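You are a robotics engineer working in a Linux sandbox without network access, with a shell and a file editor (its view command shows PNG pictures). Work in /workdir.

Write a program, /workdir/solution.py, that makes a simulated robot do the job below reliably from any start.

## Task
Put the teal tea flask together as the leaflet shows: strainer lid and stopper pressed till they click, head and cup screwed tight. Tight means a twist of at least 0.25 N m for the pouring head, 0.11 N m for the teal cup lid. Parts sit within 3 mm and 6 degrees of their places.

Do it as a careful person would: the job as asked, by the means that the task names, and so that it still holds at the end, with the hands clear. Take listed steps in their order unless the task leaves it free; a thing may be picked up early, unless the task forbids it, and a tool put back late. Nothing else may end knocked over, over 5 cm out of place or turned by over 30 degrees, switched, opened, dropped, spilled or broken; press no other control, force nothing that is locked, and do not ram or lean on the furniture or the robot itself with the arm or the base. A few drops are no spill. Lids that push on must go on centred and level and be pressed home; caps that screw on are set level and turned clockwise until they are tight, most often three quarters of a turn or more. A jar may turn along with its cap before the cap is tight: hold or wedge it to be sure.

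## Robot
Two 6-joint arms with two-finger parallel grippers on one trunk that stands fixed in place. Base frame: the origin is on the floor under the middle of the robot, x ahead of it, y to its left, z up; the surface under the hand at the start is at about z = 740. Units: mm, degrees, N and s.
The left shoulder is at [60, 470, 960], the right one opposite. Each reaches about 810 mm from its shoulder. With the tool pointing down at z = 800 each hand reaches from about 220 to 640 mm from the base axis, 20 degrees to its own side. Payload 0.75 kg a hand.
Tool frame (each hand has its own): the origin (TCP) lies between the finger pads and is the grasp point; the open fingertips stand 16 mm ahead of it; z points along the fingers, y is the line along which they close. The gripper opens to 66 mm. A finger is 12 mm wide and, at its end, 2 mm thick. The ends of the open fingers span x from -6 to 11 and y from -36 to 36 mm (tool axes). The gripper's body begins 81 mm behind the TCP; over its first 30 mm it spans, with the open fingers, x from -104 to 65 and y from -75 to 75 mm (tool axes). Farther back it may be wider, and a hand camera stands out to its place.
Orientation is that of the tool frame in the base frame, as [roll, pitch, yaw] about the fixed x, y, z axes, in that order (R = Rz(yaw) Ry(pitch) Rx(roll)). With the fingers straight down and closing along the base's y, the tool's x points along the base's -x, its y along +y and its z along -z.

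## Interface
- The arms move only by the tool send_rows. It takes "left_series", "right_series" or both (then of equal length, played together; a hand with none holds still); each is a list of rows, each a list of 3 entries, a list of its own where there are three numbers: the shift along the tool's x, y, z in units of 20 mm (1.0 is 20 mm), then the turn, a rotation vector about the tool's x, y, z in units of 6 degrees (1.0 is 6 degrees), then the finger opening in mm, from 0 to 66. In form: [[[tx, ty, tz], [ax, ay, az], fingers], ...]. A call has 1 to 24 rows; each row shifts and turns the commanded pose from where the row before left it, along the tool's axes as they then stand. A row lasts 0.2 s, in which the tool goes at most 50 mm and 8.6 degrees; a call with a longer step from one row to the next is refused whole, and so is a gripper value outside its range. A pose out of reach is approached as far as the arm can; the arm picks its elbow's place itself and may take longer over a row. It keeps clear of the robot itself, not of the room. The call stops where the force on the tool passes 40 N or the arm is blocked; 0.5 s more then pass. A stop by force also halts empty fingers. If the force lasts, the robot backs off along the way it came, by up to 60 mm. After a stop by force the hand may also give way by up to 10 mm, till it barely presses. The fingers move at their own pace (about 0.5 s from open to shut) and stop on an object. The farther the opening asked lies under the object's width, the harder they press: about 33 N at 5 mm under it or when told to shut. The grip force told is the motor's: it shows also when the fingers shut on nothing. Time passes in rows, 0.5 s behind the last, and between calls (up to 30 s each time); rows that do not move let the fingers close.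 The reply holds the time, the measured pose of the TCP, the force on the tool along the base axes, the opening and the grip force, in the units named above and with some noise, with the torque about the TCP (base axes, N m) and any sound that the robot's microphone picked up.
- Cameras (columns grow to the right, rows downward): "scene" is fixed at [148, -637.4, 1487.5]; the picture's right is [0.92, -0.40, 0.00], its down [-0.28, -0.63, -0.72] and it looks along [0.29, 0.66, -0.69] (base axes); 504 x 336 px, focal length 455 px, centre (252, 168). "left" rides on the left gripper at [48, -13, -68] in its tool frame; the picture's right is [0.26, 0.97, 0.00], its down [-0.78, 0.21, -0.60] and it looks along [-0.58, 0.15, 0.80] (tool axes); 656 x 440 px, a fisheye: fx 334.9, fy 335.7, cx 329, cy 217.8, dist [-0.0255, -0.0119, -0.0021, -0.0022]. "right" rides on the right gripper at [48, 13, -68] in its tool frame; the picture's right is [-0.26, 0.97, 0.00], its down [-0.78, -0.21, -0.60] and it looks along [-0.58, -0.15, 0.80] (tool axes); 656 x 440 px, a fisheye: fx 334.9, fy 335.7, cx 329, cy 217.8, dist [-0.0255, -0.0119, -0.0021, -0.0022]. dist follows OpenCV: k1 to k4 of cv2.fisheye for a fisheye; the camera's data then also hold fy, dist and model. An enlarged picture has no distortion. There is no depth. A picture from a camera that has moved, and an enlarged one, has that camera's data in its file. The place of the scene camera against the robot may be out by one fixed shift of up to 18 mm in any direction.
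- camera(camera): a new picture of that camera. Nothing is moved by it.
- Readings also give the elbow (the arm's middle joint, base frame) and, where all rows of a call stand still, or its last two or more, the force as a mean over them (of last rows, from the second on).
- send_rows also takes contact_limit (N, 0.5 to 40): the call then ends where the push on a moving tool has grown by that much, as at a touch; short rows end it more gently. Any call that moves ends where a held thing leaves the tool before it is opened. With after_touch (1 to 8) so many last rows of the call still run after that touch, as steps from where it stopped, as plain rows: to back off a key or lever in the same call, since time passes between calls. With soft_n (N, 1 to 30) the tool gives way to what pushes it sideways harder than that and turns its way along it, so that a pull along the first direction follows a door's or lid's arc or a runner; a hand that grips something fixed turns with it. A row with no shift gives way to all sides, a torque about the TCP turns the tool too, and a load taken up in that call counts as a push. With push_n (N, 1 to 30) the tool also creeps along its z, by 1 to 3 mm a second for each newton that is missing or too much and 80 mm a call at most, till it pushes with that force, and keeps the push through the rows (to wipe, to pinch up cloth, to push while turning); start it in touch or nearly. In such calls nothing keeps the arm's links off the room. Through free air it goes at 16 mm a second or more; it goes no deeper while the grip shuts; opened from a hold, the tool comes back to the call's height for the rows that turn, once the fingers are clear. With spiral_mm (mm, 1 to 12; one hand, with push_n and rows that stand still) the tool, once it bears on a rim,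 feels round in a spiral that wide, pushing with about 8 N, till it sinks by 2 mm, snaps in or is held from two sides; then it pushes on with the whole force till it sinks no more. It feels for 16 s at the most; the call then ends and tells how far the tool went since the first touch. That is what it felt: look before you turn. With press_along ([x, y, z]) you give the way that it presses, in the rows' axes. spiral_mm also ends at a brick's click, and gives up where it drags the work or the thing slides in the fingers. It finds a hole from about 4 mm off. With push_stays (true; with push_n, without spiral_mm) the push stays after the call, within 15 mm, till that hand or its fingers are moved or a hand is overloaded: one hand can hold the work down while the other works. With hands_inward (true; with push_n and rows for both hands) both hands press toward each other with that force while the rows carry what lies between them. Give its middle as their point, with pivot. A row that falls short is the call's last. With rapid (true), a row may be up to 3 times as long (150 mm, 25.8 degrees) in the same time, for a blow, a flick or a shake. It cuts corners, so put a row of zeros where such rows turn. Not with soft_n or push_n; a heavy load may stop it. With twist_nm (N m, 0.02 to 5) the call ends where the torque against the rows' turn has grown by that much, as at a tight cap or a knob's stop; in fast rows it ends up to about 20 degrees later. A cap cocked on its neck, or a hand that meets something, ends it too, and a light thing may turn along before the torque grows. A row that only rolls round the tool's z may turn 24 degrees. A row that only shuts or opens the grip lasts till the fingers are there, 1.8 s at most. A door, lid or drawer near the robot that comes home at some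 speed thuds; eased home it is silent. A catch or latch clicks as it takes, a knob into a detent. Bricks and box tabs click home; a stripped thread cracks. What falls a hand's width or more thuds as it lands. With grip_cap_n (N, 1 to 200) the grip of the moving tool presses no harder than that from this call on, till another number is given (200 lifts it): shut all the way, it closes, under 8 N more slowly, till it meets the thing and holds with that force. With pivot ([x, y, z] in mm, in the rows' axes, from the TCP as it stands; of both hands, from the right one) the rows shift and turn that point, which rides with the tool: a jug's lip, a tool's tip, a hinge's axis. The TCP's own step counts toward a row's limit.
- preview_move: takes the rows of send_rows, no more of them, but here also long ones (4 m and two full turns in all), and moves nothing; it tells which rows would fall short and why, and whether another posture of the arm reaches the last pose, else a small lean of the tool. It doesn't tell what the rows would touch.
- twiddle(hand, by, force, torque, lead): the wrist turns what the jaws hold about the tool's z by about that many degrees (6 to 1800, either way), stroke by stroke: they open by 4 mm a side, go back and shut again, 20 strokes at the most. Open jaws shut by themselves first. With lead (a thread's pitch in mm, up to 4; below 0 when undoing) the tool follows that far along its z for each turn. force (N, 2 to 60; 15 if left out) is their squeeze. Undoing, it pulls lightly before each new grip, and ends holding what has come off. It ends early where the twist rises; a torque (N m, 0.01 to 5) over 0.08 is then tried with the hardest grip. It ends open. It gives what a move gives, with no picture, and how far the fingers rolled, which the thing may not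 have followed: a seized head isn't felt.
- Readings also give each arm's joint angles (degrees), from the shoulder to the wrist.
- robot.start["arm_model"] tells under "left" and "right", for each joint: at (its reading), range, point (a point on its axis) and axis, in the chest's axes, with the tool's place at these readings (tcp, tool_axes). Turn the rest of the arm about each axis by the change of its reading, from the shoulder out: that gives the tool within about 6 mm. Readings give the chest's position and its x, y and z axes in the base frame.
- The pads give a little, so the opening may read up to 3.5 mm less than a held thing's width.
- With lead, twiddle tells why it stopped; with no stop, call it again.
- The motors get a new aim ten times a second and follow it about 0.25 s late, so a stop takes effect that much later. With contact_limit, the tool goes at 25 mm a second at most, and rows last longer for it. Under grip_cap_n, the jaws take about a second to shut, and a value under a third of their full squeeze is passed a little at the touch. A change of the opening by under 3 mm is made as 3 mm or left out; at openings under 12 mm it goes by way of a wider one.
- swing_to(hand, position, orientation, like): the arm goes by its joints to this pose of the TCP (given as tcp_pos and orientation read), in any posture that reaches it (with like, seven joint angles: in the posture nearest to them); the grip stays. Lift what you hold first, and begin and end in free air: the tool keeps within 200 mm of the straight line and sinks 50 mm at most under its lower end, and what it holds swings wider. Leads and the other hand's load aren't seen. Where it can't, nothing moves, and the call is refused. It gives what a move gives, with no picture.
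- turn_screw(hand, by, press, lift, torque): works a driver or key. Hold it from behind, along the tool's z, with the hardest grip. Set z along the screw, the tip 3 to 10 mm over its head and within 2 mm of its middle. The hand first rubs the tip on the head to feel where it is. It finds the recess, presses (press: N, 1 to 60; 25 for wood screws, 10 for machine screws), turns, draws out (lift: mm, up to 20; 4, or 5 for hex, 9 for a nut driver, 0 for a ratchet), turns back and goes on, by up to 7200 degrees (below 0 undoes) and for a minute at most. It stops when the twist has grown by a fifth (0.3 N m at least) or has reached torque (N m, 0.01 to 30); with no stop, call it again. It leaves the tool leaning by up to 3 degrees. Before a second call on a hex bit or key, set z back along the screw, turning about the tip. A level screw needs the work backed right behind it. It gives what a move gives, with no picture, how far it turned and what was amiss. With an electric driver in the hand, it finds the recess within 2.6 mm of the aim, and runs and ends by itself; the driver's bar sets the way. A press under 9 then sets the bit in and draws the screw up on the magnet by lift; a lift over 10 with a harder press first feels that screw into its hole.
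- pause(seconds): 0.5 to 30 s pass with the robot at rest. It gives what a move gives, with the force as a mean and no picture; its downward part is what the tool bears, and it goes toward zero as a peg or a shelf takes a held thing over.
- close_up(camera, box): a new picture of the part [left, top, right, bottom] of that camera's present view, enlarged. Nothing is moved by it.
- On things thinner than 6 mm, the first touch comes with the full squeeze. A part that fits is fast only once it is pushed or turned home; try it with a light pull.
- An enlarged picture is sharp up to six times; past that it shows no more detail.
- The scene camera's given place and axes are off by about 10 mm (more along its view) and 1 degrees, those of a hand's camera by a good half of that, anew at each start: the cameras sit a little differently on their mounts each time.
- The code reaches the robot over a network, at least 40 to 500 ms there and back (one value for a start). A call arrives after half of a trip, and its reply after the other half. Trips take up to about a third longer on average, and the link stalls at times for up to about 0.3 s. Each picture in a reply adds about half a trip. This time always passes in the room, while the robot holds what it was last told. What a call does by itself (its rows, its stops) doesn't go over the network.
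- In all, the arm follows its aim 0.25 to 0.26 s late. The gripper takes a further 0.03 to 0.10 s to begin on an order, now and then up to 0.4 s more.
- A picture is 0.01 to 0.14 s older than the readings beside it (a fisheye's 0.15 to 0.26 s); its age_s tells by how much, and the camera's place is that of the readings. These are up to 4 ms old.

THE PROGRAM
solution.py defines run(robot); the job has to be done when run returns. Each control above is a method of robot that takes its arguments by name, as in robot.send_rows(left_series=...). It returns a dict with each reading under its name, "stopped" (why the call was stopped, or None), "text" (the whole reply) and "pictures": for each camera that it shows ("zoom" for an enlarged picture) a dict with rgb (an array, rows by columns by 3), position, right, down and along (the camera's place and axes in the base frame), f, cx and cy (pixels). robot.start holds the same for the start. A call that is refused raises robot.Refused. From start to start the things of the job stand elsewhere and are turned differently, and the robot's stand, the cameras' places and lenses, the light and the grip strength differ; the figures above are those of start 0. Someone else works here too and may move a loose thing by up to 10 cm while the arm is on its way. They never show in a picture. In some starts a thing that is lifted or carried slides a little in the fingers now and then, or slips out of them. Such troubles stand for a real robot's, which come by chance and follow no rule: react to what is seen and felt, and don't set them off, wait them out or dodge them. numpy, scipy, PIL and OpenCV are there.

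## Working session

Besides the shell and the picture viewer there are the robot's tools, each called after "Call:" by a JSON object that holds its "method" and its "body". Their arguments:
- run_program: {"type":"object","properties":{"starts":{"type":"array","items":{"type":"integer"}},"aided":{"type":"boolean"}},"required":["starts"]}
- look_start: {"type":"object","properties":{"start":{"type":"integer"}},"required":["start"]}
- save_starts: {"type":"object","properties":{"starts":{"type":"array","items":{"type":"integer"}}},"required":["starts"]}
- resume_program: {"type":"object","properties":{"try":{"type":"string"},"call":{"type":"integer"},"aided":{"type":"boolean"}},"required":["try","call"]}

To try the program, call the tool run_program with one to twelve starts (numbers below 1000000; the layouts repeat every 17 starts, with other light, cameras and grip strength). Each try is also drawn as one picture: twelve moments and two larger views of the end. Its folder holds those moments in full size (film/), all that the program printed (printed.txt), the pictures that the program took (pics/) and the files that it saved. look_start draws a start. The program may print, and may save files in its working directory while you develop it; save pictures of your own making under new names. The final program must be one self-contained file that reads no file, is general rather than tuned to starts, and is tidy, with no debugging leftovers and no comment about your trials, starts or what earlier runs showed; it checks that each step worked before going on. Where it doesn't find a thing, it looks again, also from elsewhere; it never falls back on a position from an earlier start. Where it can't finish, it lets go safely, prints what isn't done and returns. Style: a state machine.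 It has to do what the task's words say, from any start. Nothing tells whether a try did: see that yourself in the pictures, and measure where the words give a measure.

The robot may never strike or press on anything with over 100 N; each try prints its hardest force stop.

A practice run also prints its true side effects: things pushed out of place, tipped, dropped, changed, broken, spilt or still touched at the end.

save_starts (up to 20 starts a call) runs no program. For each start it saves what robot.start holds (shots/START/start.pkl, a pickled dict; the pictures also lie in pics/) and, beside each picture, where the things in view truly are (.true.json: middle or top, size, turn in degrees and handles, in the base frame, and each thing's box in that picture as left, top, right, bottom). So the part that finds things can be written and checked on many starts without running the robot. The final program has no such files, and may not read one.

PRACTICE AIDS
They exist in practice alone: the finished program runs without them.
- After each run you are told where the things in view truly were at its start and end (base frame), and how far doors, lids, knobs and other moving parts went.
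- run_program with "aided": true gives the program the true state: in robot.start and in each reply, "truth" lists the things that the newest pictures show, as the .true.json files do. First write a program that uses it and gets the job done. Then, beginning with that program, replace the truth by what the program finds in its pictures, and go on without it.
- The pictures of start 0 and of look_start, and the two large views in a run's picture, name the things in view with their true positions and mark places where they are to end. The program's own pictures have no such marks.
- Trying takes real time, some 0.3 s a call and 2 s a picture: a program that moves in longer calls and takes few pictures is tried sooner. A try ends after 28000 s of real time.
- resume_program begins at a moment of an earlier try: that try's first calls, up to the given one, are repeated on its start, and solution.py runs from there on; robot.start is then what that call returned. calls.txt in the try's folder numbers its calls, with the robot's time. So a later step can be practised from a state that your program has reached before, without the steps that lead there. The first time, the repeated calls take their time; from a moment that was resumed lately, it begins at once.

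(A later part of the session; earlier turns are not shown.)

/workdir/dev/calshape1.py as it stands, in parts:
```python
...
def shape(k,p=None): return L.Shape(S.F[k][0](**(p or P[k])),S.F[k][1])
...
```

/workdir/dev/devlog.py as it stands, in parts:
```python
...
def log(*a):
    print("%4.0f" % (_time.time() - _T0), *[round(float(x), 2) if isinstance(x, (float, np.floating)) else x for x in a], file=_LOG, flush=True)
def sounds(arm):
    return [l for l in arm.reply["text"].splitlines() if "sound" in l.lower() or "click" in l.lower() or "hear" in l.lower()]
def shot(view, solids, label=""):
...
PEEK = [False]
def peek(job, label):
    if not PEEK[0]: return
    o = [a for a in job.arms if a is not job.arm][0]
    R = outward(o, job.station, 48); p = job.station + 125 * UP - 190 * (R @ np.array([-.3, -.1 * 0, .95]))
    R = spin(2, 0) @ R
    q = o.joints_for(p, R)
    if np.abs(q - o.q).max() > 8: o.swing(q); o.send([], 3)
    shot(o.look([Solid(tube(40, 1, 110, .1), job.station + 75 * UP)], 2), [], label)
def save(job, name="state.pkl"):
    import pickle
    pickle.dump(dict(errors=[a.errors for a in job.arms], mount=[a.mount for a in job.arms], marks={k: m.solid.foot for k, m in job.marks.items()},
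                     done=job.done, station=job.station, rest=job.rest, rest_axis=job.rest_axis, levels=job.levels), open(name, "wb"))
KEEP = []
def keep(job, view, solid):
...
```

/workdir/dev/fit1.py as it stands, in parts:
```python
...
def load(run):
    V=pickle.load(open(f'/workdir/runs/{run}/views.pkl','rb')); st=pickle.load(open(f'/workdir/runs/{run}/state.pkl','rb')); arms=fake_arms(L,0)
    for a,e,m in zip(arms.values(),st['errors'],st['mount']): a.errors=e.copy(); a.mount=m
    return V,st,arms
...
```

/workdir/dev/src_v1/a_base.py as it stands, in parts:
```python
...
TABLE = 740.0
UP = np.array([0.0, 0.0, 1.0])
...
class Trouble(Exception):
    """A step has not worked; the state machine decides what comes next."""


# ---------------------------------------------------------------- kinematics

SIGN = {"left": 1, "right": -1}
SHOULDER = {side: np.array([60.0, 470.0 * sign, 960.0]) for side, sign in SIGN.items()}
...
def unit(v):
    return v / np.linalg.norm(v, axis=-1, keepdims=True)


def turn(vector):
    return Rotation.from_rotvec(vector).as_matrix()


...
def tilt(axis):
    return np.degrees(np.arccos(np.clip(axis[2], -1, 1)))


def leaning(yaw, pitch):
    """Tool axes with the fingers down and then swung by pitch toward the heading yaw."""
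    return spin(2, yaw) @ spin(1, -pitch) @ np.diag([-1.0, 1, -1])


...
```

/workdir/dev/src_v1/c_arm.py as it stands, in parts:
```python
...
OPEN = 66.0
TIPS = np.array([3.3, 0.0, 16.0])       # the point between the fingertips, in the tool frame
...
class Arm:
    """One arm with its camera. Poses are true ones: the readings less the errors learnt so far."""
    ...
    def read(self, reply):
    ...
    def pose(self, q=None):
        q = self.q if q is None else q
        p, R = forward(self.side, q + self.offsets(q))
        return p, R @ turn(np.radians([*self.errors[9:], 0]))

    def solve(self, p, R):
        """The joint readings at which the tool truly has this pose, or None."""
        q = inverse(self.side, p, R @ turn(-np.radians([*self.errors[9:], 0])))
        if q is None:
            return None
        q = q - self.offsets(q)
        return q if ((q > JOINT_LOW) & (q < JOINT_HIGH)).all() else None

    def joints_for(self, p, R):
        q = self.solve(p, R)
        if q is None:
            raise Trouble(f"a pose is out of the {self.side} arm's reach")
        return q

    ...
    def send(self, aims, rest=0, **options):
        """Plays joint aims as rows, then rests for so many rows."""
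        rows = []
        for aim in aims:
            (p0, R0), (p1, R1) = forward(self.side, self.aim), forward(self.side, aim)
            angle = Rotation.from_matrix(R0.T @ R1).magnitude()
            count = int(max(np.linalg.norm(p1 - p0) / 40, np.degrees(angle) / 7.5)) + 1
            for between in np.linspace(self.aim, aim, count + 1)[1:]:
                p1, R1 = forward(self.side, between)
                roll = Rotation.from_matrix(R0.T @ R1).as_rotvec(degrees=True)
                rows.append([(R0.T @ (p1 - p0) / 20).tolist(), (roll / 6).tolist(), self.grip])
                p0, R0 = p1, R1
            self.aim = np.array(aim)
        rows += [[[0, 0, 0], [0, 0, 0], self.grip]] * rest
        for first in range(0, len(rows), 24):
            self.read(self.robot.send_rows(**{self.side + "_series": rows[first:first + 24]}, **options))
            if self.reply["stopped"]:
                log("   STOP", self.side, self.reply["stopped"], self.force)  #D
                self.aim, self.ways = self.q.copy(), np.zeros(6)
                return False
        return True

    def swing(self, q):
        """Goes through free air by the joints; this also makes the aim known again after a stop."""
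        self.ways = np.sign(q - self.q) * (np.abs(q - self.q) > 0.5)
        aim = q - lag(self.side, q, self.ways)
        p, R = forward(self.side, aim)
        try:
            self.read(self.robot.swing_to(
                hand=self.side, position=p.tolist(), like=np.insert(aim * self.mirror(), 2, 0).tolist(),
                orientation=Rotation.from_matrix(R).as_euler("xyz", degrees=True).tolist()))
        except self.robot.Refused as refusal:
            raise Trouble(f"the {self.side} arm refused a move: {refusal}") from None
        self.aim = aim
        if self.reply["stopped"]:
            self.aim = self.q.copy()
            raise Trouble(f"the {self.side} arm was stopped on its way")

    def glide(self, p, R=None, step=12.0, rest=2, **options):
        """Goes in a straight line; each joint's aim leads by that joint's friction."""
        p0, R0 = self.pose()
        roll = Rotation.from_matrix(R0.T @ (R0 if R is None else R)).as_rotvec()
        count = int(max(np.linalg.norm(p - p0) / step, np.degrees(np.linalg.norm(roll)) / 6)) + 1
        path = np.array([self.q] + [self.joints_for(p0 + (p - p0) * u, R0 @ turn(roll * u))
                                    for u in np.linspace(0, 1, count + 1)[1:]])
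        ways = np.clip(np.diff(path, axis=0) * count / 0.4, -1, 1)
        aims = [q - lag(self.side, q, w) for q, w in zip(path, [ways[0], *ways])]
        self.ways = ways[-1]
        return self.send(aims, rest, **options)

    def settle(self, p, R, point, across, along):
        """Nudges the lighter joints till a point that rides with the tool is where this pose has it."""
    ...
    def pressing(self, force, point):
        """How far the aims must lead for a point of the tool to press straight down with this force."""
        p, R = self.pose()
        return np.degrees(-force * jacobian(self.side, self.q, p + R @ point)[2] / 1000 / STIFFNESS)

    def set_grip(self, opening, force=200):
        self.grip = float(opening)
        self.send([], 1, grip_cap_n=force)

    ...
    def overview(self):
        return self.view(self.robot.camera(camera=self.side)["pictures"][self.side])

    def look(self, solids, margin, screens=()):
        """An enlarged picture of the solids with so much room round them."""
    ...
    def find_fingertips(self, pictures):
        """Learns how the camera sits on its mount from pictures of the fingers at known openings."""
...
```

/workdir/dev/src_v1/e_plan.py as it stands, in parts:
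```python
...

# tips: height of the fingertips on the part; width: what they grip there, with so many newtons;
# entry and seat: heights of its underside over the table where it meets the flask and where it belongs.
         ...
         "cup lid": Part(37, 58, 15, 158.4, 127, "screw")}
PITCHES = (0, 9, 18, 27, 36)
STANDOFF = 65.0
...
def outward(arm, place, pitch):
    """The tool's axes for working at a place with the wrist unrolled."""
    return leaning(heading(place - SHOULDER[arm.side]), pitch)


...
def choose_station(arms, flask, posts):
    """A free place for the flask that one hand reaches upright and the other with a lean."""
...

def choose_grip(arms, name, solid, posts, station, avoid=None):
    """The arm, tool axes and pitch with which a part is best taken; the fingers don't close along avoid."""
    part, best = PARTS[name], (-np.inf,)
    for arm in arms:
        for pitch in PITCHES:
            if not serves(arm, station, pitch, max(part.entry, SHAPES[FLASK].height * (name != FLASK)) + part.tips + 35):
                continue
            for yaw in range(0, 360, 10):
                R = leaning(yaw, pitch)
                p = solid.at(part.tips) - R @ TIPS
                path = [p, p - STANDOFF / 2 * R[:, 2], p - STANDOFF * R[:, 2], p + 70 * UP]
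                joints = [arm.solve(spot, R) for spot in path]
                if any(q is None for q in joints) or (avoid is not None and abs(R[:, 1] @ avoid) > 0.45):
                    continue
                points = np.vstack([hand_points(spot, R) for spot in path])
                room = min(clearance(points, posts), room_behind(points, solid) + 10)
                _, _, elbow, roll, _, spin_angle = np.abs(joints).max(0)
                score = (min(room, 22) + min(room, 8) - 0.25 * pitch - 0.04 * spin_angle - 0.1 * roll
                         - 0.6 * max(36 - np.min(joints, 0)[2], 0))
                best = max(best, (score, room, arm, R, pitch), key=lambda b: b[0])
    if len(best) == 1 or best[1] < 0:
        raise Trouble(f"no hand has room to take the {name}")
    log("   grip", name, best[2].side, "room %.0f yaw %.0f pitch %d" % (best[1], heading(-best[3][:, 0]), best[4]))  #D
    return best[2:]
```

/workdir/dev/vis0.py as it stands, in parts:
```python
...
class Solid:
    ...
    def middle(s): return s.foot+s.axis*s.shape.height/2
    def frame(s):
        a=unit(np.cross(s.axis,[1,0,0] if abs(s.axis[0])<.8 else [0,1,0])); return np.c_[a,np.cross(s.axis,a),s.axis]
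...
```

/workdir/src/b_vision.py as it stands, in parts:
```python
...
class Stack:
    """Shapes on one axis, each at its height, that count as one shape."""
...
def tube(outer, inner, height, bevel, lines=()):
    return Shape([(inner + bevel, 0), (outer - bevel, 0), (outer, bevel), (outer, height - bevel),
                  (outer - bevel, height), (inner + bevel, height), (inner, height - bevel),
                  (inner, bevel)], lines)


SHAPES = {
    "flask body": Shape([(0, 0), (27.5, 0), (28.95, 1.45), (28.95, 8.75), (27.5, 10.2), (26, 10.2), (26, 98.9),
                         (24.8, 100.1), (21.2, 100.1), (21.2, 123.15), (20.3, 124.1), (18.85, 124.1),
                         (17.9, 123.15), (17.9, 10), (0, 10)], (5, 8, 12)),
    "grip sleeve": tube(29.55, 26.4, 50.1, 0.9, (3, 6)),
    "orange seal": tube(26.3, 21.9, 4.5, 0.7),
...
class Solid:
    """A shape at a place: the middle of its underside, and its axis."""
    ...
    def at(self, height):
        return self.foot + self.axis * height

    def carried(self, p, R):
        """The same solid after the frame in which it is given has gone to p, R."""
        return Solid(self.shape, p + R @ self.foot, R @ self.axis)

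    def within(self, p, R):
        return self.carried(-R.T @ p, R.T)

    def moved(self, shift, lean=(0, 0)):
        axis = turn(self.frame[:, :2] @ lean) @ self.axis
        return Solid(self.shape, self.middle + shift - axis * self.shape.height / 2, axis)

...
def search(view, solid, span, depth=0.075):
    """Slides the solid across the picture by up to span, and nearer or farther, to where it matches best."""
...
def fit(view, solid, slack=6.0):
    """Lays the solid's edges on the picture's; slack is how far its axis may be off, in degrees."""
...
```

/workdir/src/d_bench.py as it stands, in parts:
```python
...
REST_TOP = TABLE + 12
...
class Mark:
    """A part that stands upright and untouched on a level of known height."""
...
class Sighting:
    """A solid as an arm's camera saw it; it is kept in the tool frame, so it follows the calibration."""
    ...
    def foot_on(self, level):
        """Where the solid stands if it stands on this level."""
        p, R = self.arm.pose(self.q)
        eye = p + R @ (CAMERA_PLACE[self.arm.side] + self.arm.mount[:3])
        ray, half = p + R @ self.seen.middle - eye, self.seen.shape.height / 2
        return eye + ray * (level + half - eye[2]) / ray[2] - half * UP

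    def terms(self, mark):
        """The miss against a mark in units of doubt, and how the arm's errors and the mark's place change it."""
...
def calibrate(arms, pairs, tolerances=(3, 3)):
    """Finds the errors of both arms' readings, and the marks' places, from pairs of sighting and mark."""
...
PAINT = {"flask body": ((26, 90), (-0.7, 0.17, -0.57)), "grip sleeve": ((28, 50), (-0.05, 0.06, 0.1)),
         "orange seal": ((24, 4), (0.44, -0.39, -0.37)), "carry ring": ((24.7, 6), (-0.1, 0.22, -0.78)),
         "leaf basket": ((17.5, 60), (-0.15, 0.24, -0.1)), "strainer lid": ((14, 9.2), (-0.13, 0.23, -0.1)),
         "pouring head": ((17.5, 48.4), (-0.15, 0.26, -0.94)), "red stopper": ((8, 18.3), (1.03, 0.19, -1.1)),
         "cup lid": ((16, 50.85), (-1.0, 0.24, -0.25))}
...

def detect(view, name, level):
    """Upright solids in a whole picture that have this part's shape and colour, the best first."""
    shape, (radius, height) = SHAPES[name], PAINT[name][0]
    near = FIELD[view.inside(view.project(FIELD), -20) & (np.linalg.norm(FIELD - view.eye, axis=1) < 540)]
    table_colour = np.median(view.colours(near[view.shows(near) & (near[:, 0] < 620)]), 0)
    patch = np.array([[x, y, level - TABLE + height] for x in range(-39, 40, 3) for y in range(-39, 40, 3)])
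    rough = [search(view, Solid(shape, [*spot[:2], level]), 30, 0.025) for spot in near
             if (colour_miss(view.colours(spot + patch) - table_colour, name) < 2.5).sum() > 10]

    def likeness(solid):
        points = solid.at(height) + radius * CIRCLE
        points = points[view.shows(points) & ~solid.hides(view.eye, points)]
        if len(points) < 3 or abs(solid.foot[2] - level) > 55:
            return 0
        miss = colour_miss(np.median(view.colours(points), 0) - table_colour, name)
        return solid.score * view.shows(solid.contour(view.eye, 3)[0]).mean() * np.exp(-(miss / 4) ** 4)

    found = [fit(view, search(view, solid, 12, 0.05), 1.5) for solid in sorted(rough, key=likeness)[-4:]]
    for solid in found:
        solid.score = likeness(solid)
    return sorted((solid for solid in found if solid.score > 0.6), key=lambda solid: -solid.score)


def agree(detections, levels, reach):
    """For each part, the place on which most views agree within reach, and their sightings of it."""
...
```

```bash
cd /workdir && sed -i 's/(DD, 6)/(0.15, 6)/' src/d_bench.py
cat >> src/b_vision.py <<'E'


def locate(view, solid, span, slack):
    """The best fit of a solid that lies within span of where it is expected."""
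    rough = search(view, solid, span)
    ray = rough.middle - view.eye
    return max((fit(view, rough.moved(ray * share), slack) for share in (-0.025, 0, 0.025)), key=lambda s: s.score)
E
python3 - <<'E'
s=open('/workdir/src/c_arm.py').read()
s=s.replace('''            if self.reply["stopped"]:
                log("   STOP", self.side, self.reply["stopped"], self.force)  #D
                self.aim, self.ways = self.q.copy(), np.zeros(6)
                return False
        return True
''','''            self.check_stop()

    def check_stop(self):
        if self.reply["stopped"]:
            log("   STOP", self.side, self.reply["text"])  #D
            self.aim, self.ways = self.q.copy(), np.zeros(6)
            raise Stopped(f"the {self.side} arm was stopped: {self.reply['stopped']}")
''')
s=s.replace('''        self.aim = aim
        if self.reply["stopped"]:
            self.aim = self.q.copy()
            raise Trouble(f"the {self.side} arm was stopped on its way")
''','''        self.aim = aim
        self.check_stop()
''')
s=s.replace("        return self.send(aims, rest, **options)","        self.send(aims, rest, **options)")
open('/workdir/src/c_arm.py','w').write(s)
s=open('/workdir/src/a_base.py').read()
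s=s.replace('''    """A step has not worked; the state machine decides what comes next."""
''','''    """A step has not worked; the state machine decides what comes next."""


class Stopped(Trouble):
    """The robot has cut a move short."""
''')
open('/workdir/src/a_base.py','w').write(s)
s=open('/workdir/src/e_plan.py').read()
a=s.index('# tips: height'); b=s.index('PITCHES =')
s=s[:a]+'''# tips: height of the fingertips on the part; width: what they grip there, with so many newtons; wall: how far
# beside its axis they grip. Then three heights of its underside over the table: where it meets the flask,
# where it is let go and where it belongs.
Part = namedtuple("Part", "tips width grip wall entry letgo seat fastening")
FLASK = "flask body"
PARTS = {FLASK: Part(109, 42.4, 25, 0, 0, -3, 0, None),
         "grip sleeve": Part(38, 59, 10, 0, 100, 9, 10, None),
         "orange seal": Part(1.3, 4.4, 10, 24.1, 126, 119.5, 100, None),
         "carry ring": Part(0, 55, 10, 0, 124, 104, 104, None),
         "leaf basket": Part(53, 41, 10, 0, 124, 73, 74, None),
         "strainer lid": Part(12, 13, 25, 0, 134, 128, 128, "click"),
         "pouring head": Part(34, 49.8, 20, 0, 134, 113, 110, "screw"),
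         "red stopper": Part(10, 30, 25, 0, 158.4, 152, 152, "click"),
         "cup lid": Part(37, 58, 15, 0, 158.4, 130, 127, "screw")}
'''+s[b:]
s=s.replace('''def choose_grip(''','''def grip_point(arm, part):
    """Where the part's axis passes the level of the fingertips, in the tool frame."""
    return TIPS + [0, part.wall * SIGN[arm.side], 0]


def choose_grip(''')
s=s.replace("p = solid.at(part.tips) - R @ TIPS\n","p = solid.at(part.tips) - R @ grip_point(arm, part)\n")
open('/workdir/src/e_plan.py','w').write(s)
E
cat > src/f_job.py <<'E'


# ----------------------------------------------------------------------- job

RINGS = ("orange seal", "carry ring")
CLEAR = 0.6     # the share of its edges that must show for a part to count as seen
# Poses of the left hand from which the table is searched: x, y, z, yaw and pitch.
LOOKOUTS = [(400, 420, 1060, -90, -12), (400, 170, 1050, -110, 0), (350, 210, 1050, 70, 0), (290, 200, 1050, -15, -12),
            (490, 340, 1040, 0, -10), (450, 130, 1040, -160, 0), (330, 20, 1020, -60, 0)]


class Job:
    def __init__(self, robot):
        self.robot = robot
        self.arms = [Arm(robot, side) for side in SIGN]
        self.marks, self.pairs, self.done = {}, [], []
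        self.levels = {name: REST_TOP if name in RINGS else TABLE for name in PARTS}
        self.station, self.rest, self.rest_axis = None, np.zeros((0, 4)), None
        self.name, self.arm, self.pitch, self.held = FLASK, None, 0, None

    # what is known

    def stack(self):
        return Stack([(SHAPES[name], PARTS[name].seat) for name in dict.fromkeys([FLASK, *self.done])])

    def flask(self):
        return Solid(self.stack(), self.marks[FLASK].solid.foot)

    def standing(self, without=()):
        return [self.flask() if name == FLASK else mark.solid for name, mark in self.marks.items() if name not in without]

    def posts(self, without):
        posts = [[*s.foot[:2], s.shape.radius, s.foot[2] + s.shape.height] for s in self.standing([without])]
        return np.vstack([np.reshape(posts, (-1, 4)), self.rest[:0] if without in RINGS else self.rest])

    def note(self, name, view, solid, untouched=True):
        """Takes a sighting of a standing part into the calibration."""
        sighting = Sighting(view, solid)
        foot = sighting.foot_on(self.levels[name])
        if not untouched or np.linalg.norm(foot - self.marks[name].solid.foot) > 14:
            self.marks[name] = Mark(solid.shape, foot, self.levels[name])
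        self.pairs.append((sighting, self.marks[name]))
        calibrate(self.arms, self.pairs, (8, 3, 3))
        log("   note", name, "score %.2f" % solid.score, sighting.terms(self.marks[name])[0], solid.foot, tilt(solid.axis))  #D
        return sighting.seen.carried(*view.arm.pose(view.q))

    def measure(self, arm, solid, span, slack, screens=()):
        view = arm.look([solid], span + 4, screens)
        found = locate(view, solid, span, slack)
        shot(view, [found], "%.2f" % found.score)  #D
        keep(self, view, found)  #D
        if found.score < CLEAR:
            raise Trouble("something isn't where it was expected")
        return view, found

    def measure_held(self):
        view, found = self.measure(self.arm, self.held.carried(*self.arm.pose()), 6, 4.0)
        self.held = found.within(view.p, view.R)
        log("   held %.2f" % found.score, self.held.foot, self.held.axis, self.arm.width)  #D

    # getting about

    def park(self, arm):
        q = arm.joints_for(np.array([290, 430 * SIGN[arm.side], 1030.0]), leaning(0, 0))
        if np.abs(q - arm.q).max() > 5:
            self.rise(arm, 990)
            arm.swing(q)

    def over(self, arm, p, R, height):
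        """A reachable place at this height over p, drawn toward the shoulder as far as needed."""
        inward = unit((SHOULDER[arm.side] - p) * [1, 1, 0])
        for pull in range(0, 150, 10):
            place = np.r_[p[:2], max(p[2], height)] + pull * inward
            if arm.solve(place - 8 * inward, R) is not None:
                return place
        raise Trouble(f"the {arm.side} arm can't rise there")

    def rise(self, arm, height):
        p, R = arm.pose()
        if p[2] < height - 5:
            arm.glide(self.over(arm, p, R, height), R, step=25)

    def travel(self, arm, p, R, hanging=20.0):
        """Goes to a pose over the top of everything; hanging is how far the load reaches below the TCP."""
        height = TABLE + self.stack().height + 30 + hanging
        self.rise(arm, height)
        high = self.over(arm, p, R, height)
        arm.swing(arm.joints_for(high, R))
        if np.linalg.norm(high - p) > 3:
            arm.glide(p, R, step=20)
        arm.send([], 2)

    def pose_for(self, foot):
        """The tool's pose that has the held part's underside here: level, or a pinched ring with its far side low."""
        R = outward(self.arm, self.station, self.pitch)
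        axis = unit(UP + 0.07 * R[:, 1] * SIGN[self.arm.side] * bool(PARTS[self.name].wall))
        R = turn(np.cross(R @ self.held.axis, axis)) @ R
        return foot - R @ self.held.foot, R

    # states

    def prepare(self):
        for arm in self.arms:
            self.park(arm)
            pictures = []
            for opening in (30, OPEN):
                arm.set_grip(opening)
                pictures.append((self.robot.close_up(camera=arm.side, box=[160, 90, 500, 330])["pictures"]["zoom"], arm.width))
            if arm.find_fingertips(pictures) < 0.7:
                raise Trouble(f"the {arm.side} camera doesn't show the fingertips clearly")
        return self.survey

    def survey(self):
        detections = {name: [] for name in PARTS if name == FLASK or name not in self.done}
        shapes = {**SHAPES, FLASK: self.stack()}
        earlier = self.pairs
        for lookouts in (LOOKOUTS[:4], LOOKOUTS[4:]):
            for arm in self.arms:
                sign = SIGN[arm.side]
                for x, y, z, yaw, pitch in lookouts:
                    arm.swing(arm.joints_for(np.array([x, y * sign, z], float), leaning(yaw * sign, pitch)))
                    arm.send([], 2)
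                    view = arm.overview()
                    keep(self, view, None)  #D
                    for name, views in detections.items():
                        views.append([Sighting(view, solid) for solid in detect(view, name, shapes[name], self.levels[name])])
                self.park(arm)
            for reach in (70, 25, 8):
                chosen = agree(detections, self.levels, reach)
                self.marks = {name: Mark(shapes[name], foot, self.levels[name]) for name, (foot, _) in chosen.items()}
                self.pairs = earlier + [(sighting, self.marks[name]) for name, (_, group) in chosen.items() for sighting in group]
                calibrate(self.arms, self.pairs, (30, 10, 5, 3, 3))
            log("survey", {k: (len(g), f.round()) for k, (f, g) in chosen.items()})  #D
            if len(chosen) == len(detections):
                break
        else:
            raise Trouble("not every part is in sight")
        if self.rest_axis is None:
            seal, ring = (self.marks[name].solid.foot for name in RINGS)
            self.rest_axis = unit(ring - seal)
            self.rest = np.array([[*(seal + self.rest_axis * d)[:2], 21, REST_TOP + 6] for d in range(-15, 135, 20)])
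        self.station = self.marks[FLASK].solid.foot
        if FLASK not in self.done:
            self.station = choose_station(self.arms, self.station, self.posts(FLASK))
        log("station", self.station, [arm.errors for arm in self.arms])  #D
        return self.choose

    def choose(self):
        if FLASK not in self.done and np.linalg.norm(self.station - self.marks[FLASK].solid.foot) < 3:
            self.done.append(FLASK)
        self.name = next((name for name in PARTS if name not in self.done), None)
        log("==", self.name)  #D
        return self.take if self.name else self.finish

    def take(self):
        name, part, solid = self.name, PARTS[self.name], self.marks[self.name].solid
        arm, R, self.pitch = choose_grip(self.arms, name, solid, self.posts(name), self.station,
                                         self.rest_axis if name == "carry ring" else None)
        self.arm, point = arm, grip_point(arm, part)
        for other in self.arms:
            if other is not arm:
                self.park(other)
        arm.set_grip(min(part.width + 22, OPEN))
        self.travel(arm, solid.at(part.tips) - R @ point - STANDOFF * R[:, 2], R)
        solid = self.note(name, *self.measure(arm, solid, 14, 1.0, self.standing([name])))
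        above = solid.at(part.tips) - R @ point - (solid.shape.height - part.tips + 12) * R[:, 2]
        arm.glide(above, R, rest=3)
        arm.settle(above, R, TIPS, 1.5, 3)
        solid = self.measure(arm, solid, 4, 1.0, self.standing([name]))[1]
        p = solid.at(part.tips) - R @ point
        arm.glide(p, R, step=6, rest=3)
        arm.settle(p, R, TIPS, 1.5, 0.6 if part.wall else 1.2)
        held = solid.within(*arm.pose())
        arm.set_grip(0, part.grip)
        log("   gripped", arm.width, arm.reply[arm.side + "_grasp_force"], held.foot, held.axis)  #D
        if not part.width - 4.5 < arm.width < part.width + 2 or arm.width < 1:
            raise Trouble(f"the fingers didn't close on the {name}")
        self.held = held.moved([0, point[1] - held.middle[1], 0])
        del self.marks[name]
        arm.glide(p + 70 * UP, R, step=12)
        return self.set_down if name == FLASK else self.aim

    def set_down(self):
        arm = self.arm
        self.travel(arm, *self.pose_for(self.station + 70 * UP), hanging=40)
        self.measure_held()
        arm.glide(*self.pose_for(self.station + 6 * UP), step=12, rest=3)
        arm.glide(*self.pose_for(self.station - 3 * UP), step=3, rest=3)
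        self.marks[FLASK] = Mark(SHAPES[FLASK], self.station, TABLE)
        self.done.append(FLASK)
        self.let_go()
        return self.choose

    def aim(self):
        arm, part, flask = self.arm, PARTS[self.name], self.flask()
        p, R = self.pose_for(flask.at(flask.shape.height + 25))
        self.travel(arm, p + 65 * R[:, 1] * SIGN[arm.side] - (part.tips + 25) * R[:, 2] * [1, 1, 0], R, hanging=part.tips + 16)
        self.measure_held()
        flask = self.note(FLASK, *self.measure(arm, flask, 10, 0.5, [self.held.carried(*arm.pose())]), untouched=False)
        self.base = flask.at(part.entry) - part.entry * UP
        arm.glide(*self.pose_for(self.base + (flask.shape.height + 22) * UP))
        arm.glide(*self.pose_for(self.base + (part.entry + 10) * UP), step=8, rest=3)
        self.measure_held()
        p, R = self.pose_for(self.base + (part.entry + 4) * UP)
        arm.glide(p, R, step=4, rest=3)
        arm.settle(p, R, self.held.foot, 0.45, 2)
        peek(self, self.name + " hover")  #D
        return self.insert

    def insert(self):
        arm, part = self.arm, PARTS[self.name]
        first = max(part.entry - 7, part.letgo)
        for height in np.linspace(first, part.letgo, int(np.ceil((first - part.letgo) / 25)) + 1):
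            before = arm.force  #D
            arm.glide(*self.pose_for(self.base + height * UP), step=4, rest=3)
            now = self.held.carried(*arm.pose())
            log("   lowered", height, now.foot - self.base - height * UP, tilt(now.axis), arm.force - before, arm.width, sounds(arm))  #D
        peek(self, self.name + " lowered")  #D
        if part.fastening == "click":
            return self.press
        self.let_go()
        return self.inspect

    def let_go(self):
        arm = self.arm
        arm.set_grip(min(PARTS[self.name].width + 16, OPEN))
        self.held = None
        p, R = arm.pose()
        arm.glide(np.r_[p[:2], max(TABLE + self.stack().height + 45, p[2] + 35)], R, step=12)
        peek(self, self.name + " released")  #D

    def press(self):
        arm = self.arm
        start = arm.aim.copy()
        for force in (6, 12, 18, 24, 30, 36):
            arm.send([start + arm.pressing(force, self.held.foot)], 2)
            now = self.held.carried(*arm.pose())
            log("   press", force, now.foot - self.base, tilt(now.axis), arm.force, arm.width, sounds(arm))  #D
            if sounds(arm):
                log(arm.reply["text"], list(arm.reply))  #D
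                break
        peek(self, self.name + " pressed")  #D
        arm.send([start], 2)
        self.let_go()
        return self.inspect

    def inspect(self):
        arm, part, flask = self.arm, PARTS[self.name], self.flask()
        solid = Solid(SHAPES[self.name], flask.at(part.seat))
        R = outward(arm, self.station, self.pitch)
        arm.glide(flask.at(max(flask.shape.height, part.seat + solid.shape.height) + 40) + 45 * R[:, 0] * [1, 1, 0], R, rest=4)
        view = arm.look([flask, solid], 8)
        screens = view.screens
        for _ in range(2):
            view.screens = screens + [solid]
            flask = locate(view, flask, 5, 0.5)
            view.screens = screens + [flask]
            solid = locate(view, Solid(solid.shape, flask.at(part.seat)), 5, 3)
        shot(view, [solid], "inspect %.2f %.2f" % (flask.score, solid.score))  #D
        keep(self, view, solid)  #D
        log("   inspect", flask.foot, flask.score, solid.foot - flask.foot, tilt(solid.axis), solid.score)  #D
        self.marks[FLASK] = Mark(flask.shape, flask.foot, TABLE)
        if part.fastening == "screw" and not self.screwed:
            self.screwed = True
            return self.screw
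        self.screwed = False
        self.done.append(self.name)
        return self.choose

    screwed = False

    def hold(self, arm):
        flask = self.flask()
        R = outward(arm, flask.foot, 85)
        p = flask.at(78) + 4 * R[:, 2] - R @ TIPS
        arm.set_grip(OPEN)
        arm.swing(arm.joints_for(p - 110 * R[:, 2] + 90 * UP, R))
        arm.glide(p - 75 * R[:, 2], R, rest=4)
        view, found = self.measure(arm, flask, 8, 1.0, [Solid(SHAPES[self.name], flask.at(PARTS[self.name].seat + 2))])
        log("   holder sees", found.foot - flask.foot, found.axis, found.score)  #D
        p = found.at(78) + 4 * R[:, 2] - R @ TIPS
        arm.glide(p, R, step=10, rest=3)
        arm.settle(p, R, TIPS, 1.2, 3)
        arm.set_grip(0)
        log("   holding", arm.width, arm.force, arm.q)  #D

    def screw(self):
        name = self.name
        torque = .33 if name == 'pouring head' else .16
        flask, part = self.flask(), PARTS[name]
        arm, holder = sorted(self.arms, key=lambda a: np.linalg.norm(flask.foot - SHOULDER[a.side]))
        for a in self.arms:
            self.park(a)
        self.hold(holder)
        R = outward(arm, flask.foot, 0)
        cap = Solid(SHAPES[name], flask.at(part.seat + 3))
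        centre = np.array([0.7, 0, 16])
        arm.set_grip(OPEN)
        self.travel(arm, cap.at(part.tips) - R @ centre - 50 * R[:, 2], R)
        view, found = self.measure(arm, cap, 8, 1.5)
        log("   cap", found.foot - flask.foot, found.axis, found.score)  #D
        p = found.at(part.tips) - R @ centre
        arm.glide(p, R, step=8, rest=3)
        arm.settle(p, R, centre, 0.6, 2)
        for _ in range(3):
            before = arm.pose()[0]
            arm.read(self.robot.twiddle(hand=arm.side, by=540, force=20, torque=torque, lead=3))
            log(arm.reply["text"], arm.pose()[0] - before)  #D
            shot(holder.look([Solid(SHAPES[name], flask.at(part.seat - 5))], 25), [], "twiddled")  #D
            if arm.reply["stopped"]:
                break
        arm.aim = arm.q.copy()
        arm.set_grip(OPEN)
        self.park(arm)
        holder.set_grip(OPEN)
        p, R = holder.pose()
        holder.glide(p - 75 * R[:, 2], R, rest=4)
        holder.glide(p - 110 * R[:, 2] + 90 * UP, R, step=25)
        self.park(holder)
        self.arm, self.pitch = arm, 0
        self.travel(arm, flask.at(220), outward(arm, flask.foot, 0))
        return self.inspect

    def finish(self):
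        for arm in self.arms:
            self.park(arm)
        return None
E
python3 - <<'E'
s=open('/workdir/src/d_bench.py').read()
s=s.replace("def detect(view, name, level):","def detect(view, name, shape, level):").replace("    shape, (radius, height) = SHAPES[name], PAINT[name][0]","    radius, height = PAINT[name][0]")
open('/workdir/src/d_bench.py','w').write(s)
s=open('/workdir/dev/devlog.py').read()
a=s.index('def save('); b=s.index('KEEP = []')
s=s[:a]+'''class _Calls:
    """counts the robot's calls"""
    def __init__(self, robot): self._r = robot; self.n = 0; self.start = robot.start; self.Refused = robot.Refused
    def __getattr__(self, k):
        f = getattr(self._r, k)
        def g(*a, **kw):
            self.n += 1
            return f(*a, **kw)
        return g
def save(job, state):
    import pickle, copy
    names = {id(v): k for k, v in SHAPES.items()}
    d = dict(arms=[{k: v for k, v in vars(a).items() if k not in ("robot", "reply")} for a in job.arms], marks={k: m.solid.foot for k, m in job.marks.items()},
             state=state.__name__, held=job.held and (job.held.foot, job.held.axis), arm=job.arm and job.arm.side,
             plain={k: v for k, v in vars(job).items() if k not in ("robot", "arms", "marks", "pairs", "held", "arm") and "Solid" not in repr(v) and "Arm" not in repr(v)})
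    marks = list(dict.fromkeys(m for _, m in job.pairs))
    d["pairs"] = [(s.arm.side, s.q, s.score, s.enlarged, s.seen.foot, s.seen.axis, s.seen.shape.height, marks.index(m), m.solid.foot) for s, m in job.pairs]
    d["live"] = {k: marks.index(m) for k, m in job.marks.items() if m in marks}
    pickle.dump(d, open("st%04d.pkl" % job.robot.n, "wb")); log("-- call", job.robot.n, state.__name__)
def restore(robot, path):
    import pickle, types
    d = pickle.load(open(path, "rb")); n = int(path[-8:-4])
    fake = types.SimpleNamespace(start={**robot.start, "pictures": {a["side"]: a["lens"] for a in d["arms"]}})
    for a in d["arms"]:
        fake.start.setdefault(a["side"] + "_joint angles", np.zeros(7))
        for k, v in (("_tcp_pos", np.zeros(3)), ("_gripper_width", 0), ("_contact_force", np.zeros(3)), ("_torque", np.zeros(3))): fake.start.setdefault(a["side"] + k, v)
    job = Job(fake); job.robot = robot; robot.n = n; vars(job).update(d["plain"]); by = {}
    for a, v in zip(job.arms, d["arms"]): vars(a).update(v); a.robot = robot; by[a.side] = a
    job.arm = by.get(d["arm"]); job.held = d["held"] and Solid(SHAPES[job.name], *d["held"]); marks = {}
    for side, q, score, enl, foot, axis, h, i, mf in d["pairs"]:
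        sh = tube(20, 10, h, .5); s = Sighting.__new__(Sighting); s.arm, s.q, s.score, s.enlarged, s.seen = by[side], q, score, enl, Solid(sh, foot, axis)
        job.pairs.append((s, marks.setdefault(i, Mark(sh, mf, mf[2]))))
    for k, f in d["marks"].items():
        job.marks[k] = marks[d["live"][k]] if k in d["live"] else Mark(SHAPES[k], f, f[2])
        job.marks[k].solid = Solid(job.stack() if k == FLASK and k not in d["live"] else job.marks[k].solid.shape if k == FLASK else SHAPES[k], f)
    return job, getattr(job, d["state"])
'''+s[b:]
open('/workdir/dev/devlog.py','w').write(s)
E
cat > dev/expI.py <<'E'


def run(robot):
    import traceback
    robot=_Calls(robot)
    job=Job(robot); state=job.prepare
    try:
        while state:
            save(job,state)
            PEEK[0]=job.name in ('orange seal','strainer lid','pouring head','red stopper','cup lid')
            state=state()
    except Exception:
        log(traceback.format_exc()); print(traceback.format_exc()[-300:])
E
python3 dev/build.py dev/devlog.py dev/expI.py
```

```text
(no output)
```

Call:
{"method": "run_program", "body": {"starts": [0,3]}}

```text
start 0: the program ran to its end; ended at 128 s after 56 calls; force stops 0; side effects: none; picture: runs/018_start0/film.png
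truly, at the start (base frame, mm): teal flask body middle [337.0, 57.0, 802.0], turned -6.0 degrees; grip sleeve middle [463.0, 205.0, 765.0], turned 173.0 degrees; orange seal middle [350.0, 140.0, 754.0], turned -88.0 degrees; carry ring middle [347.0, 240.0, 755.0], turned 92.0 degrees; leaf basket middle [549.0, -13.0, 770.0], turned 101.0 degrees; strainer lid middle [515.0, 114.0, 750.0], turned -171.0 degrees; pouring head middle [443.0, -157.0, 764.0], turned 158.0 degrees; red stopper middle [493.0, -246.0, 749.0], turned -60.0 degrees; teal cup lid middle [417.0, -57.0, 765.0], turned 156.0 degrees; ring rest middle [348.0, 195.0, 746.0], turned -88.0 degrees
truly, at the end (base frame, mm): teal flask body middle [337.0, 57.0, 802.0], turned -6.0 degrees; grip sleeve middle [463.0, 205.0, 765.0], turned 173.0 degrees; orange seal middle [350.0, 140.0, 754.0], turned -88.0 degrees; carry ring middle [347.0, 240.0, 755.0], turned 92.0 degrees; leaf basket middle [549.0, -13.0, 770.0], turned 101.0 degrees; strainer lid middle [515.0, 114.0, 750.0], turned -171.0 degrees; pouring head middle [443.0, -157.0, 764.0], turned 158.0 degrees; red stopper middle [493.0, -246.0, 749.0], turned -60.0 degrees; teal cup lid middle [417.0, -57.0, 765.0], turned 156.0 degrees; ring rest middle [348.0, 195.0, 746.0], turned -88.0 degrees
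Traceback (most recent call last):
  File "solution.py", line 1267, in run
    state=state()
  File "solution.py", line 992, in survey
    raise Trouble("not every part is in sight")
<run_path>.Trouble: not every part is in sight

start 3: the program ran to its end; ended at 770 s after 430 calls; force stops 0; side effects: none; picture: runs/018_start3/film.png
truly, at the start (base frame, mm): teal flask body middle [503.0, -98.0, 802.0], turned 137.0 degrees; grip sleeve middle [306.0, 143.0, 765.0], turned 79.0 degrees; orange seal middle [505.0, 257.0, 754.0], turned -72.0 degrees; carry ring middle [474.0, 352.0, 755.0], turned 108.0 degrees; leaf basket middle [378.0, -97.0, 770.0], turned 15.0 degrees; strainer lid middle [424.0, 143.0, 750.0], turned 48.0 degrees; pouring head middle [470.0, 34.0, 764.0], turned 165.0 degrees; red stopper middle [382.0, -12.0, 749.0], turned 107.0 degrees; teal cup lid middle [405.0, -174.0, 765.0], turned -23.0 degrees; ring rest middle [488.0, 310.0, 746.0], turned -72.0 degrees; leaflet middle [737.0, 8.0, 873.0], turned -86.0 degrees
truly, at the end (base frame, mm): teal flask body middle [266.0, 16.0, 802.0], turned 163.0 degrees; grip sleeve middle [266.0, 16.0, 775.0], turned 39.0 degrees; orange seal middle [266.0, 16.0, 842.0], turned -95.0 degrees; carry ring middle [259.0, 30.0, 847.0], turned 118.0 degrees; strainer lid middle [267.0, 17.0, 879.0], turned 21.0 degrees; pouring head middle [266.0, 16.0, 880.0], turned 148.0 degrees; teal cup lid middle [266.0, 16.0, 903.0], turned 7.0 degrees; ring rest middle [488.0, 310.0, 746.0], turned -72.0 degrees
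```

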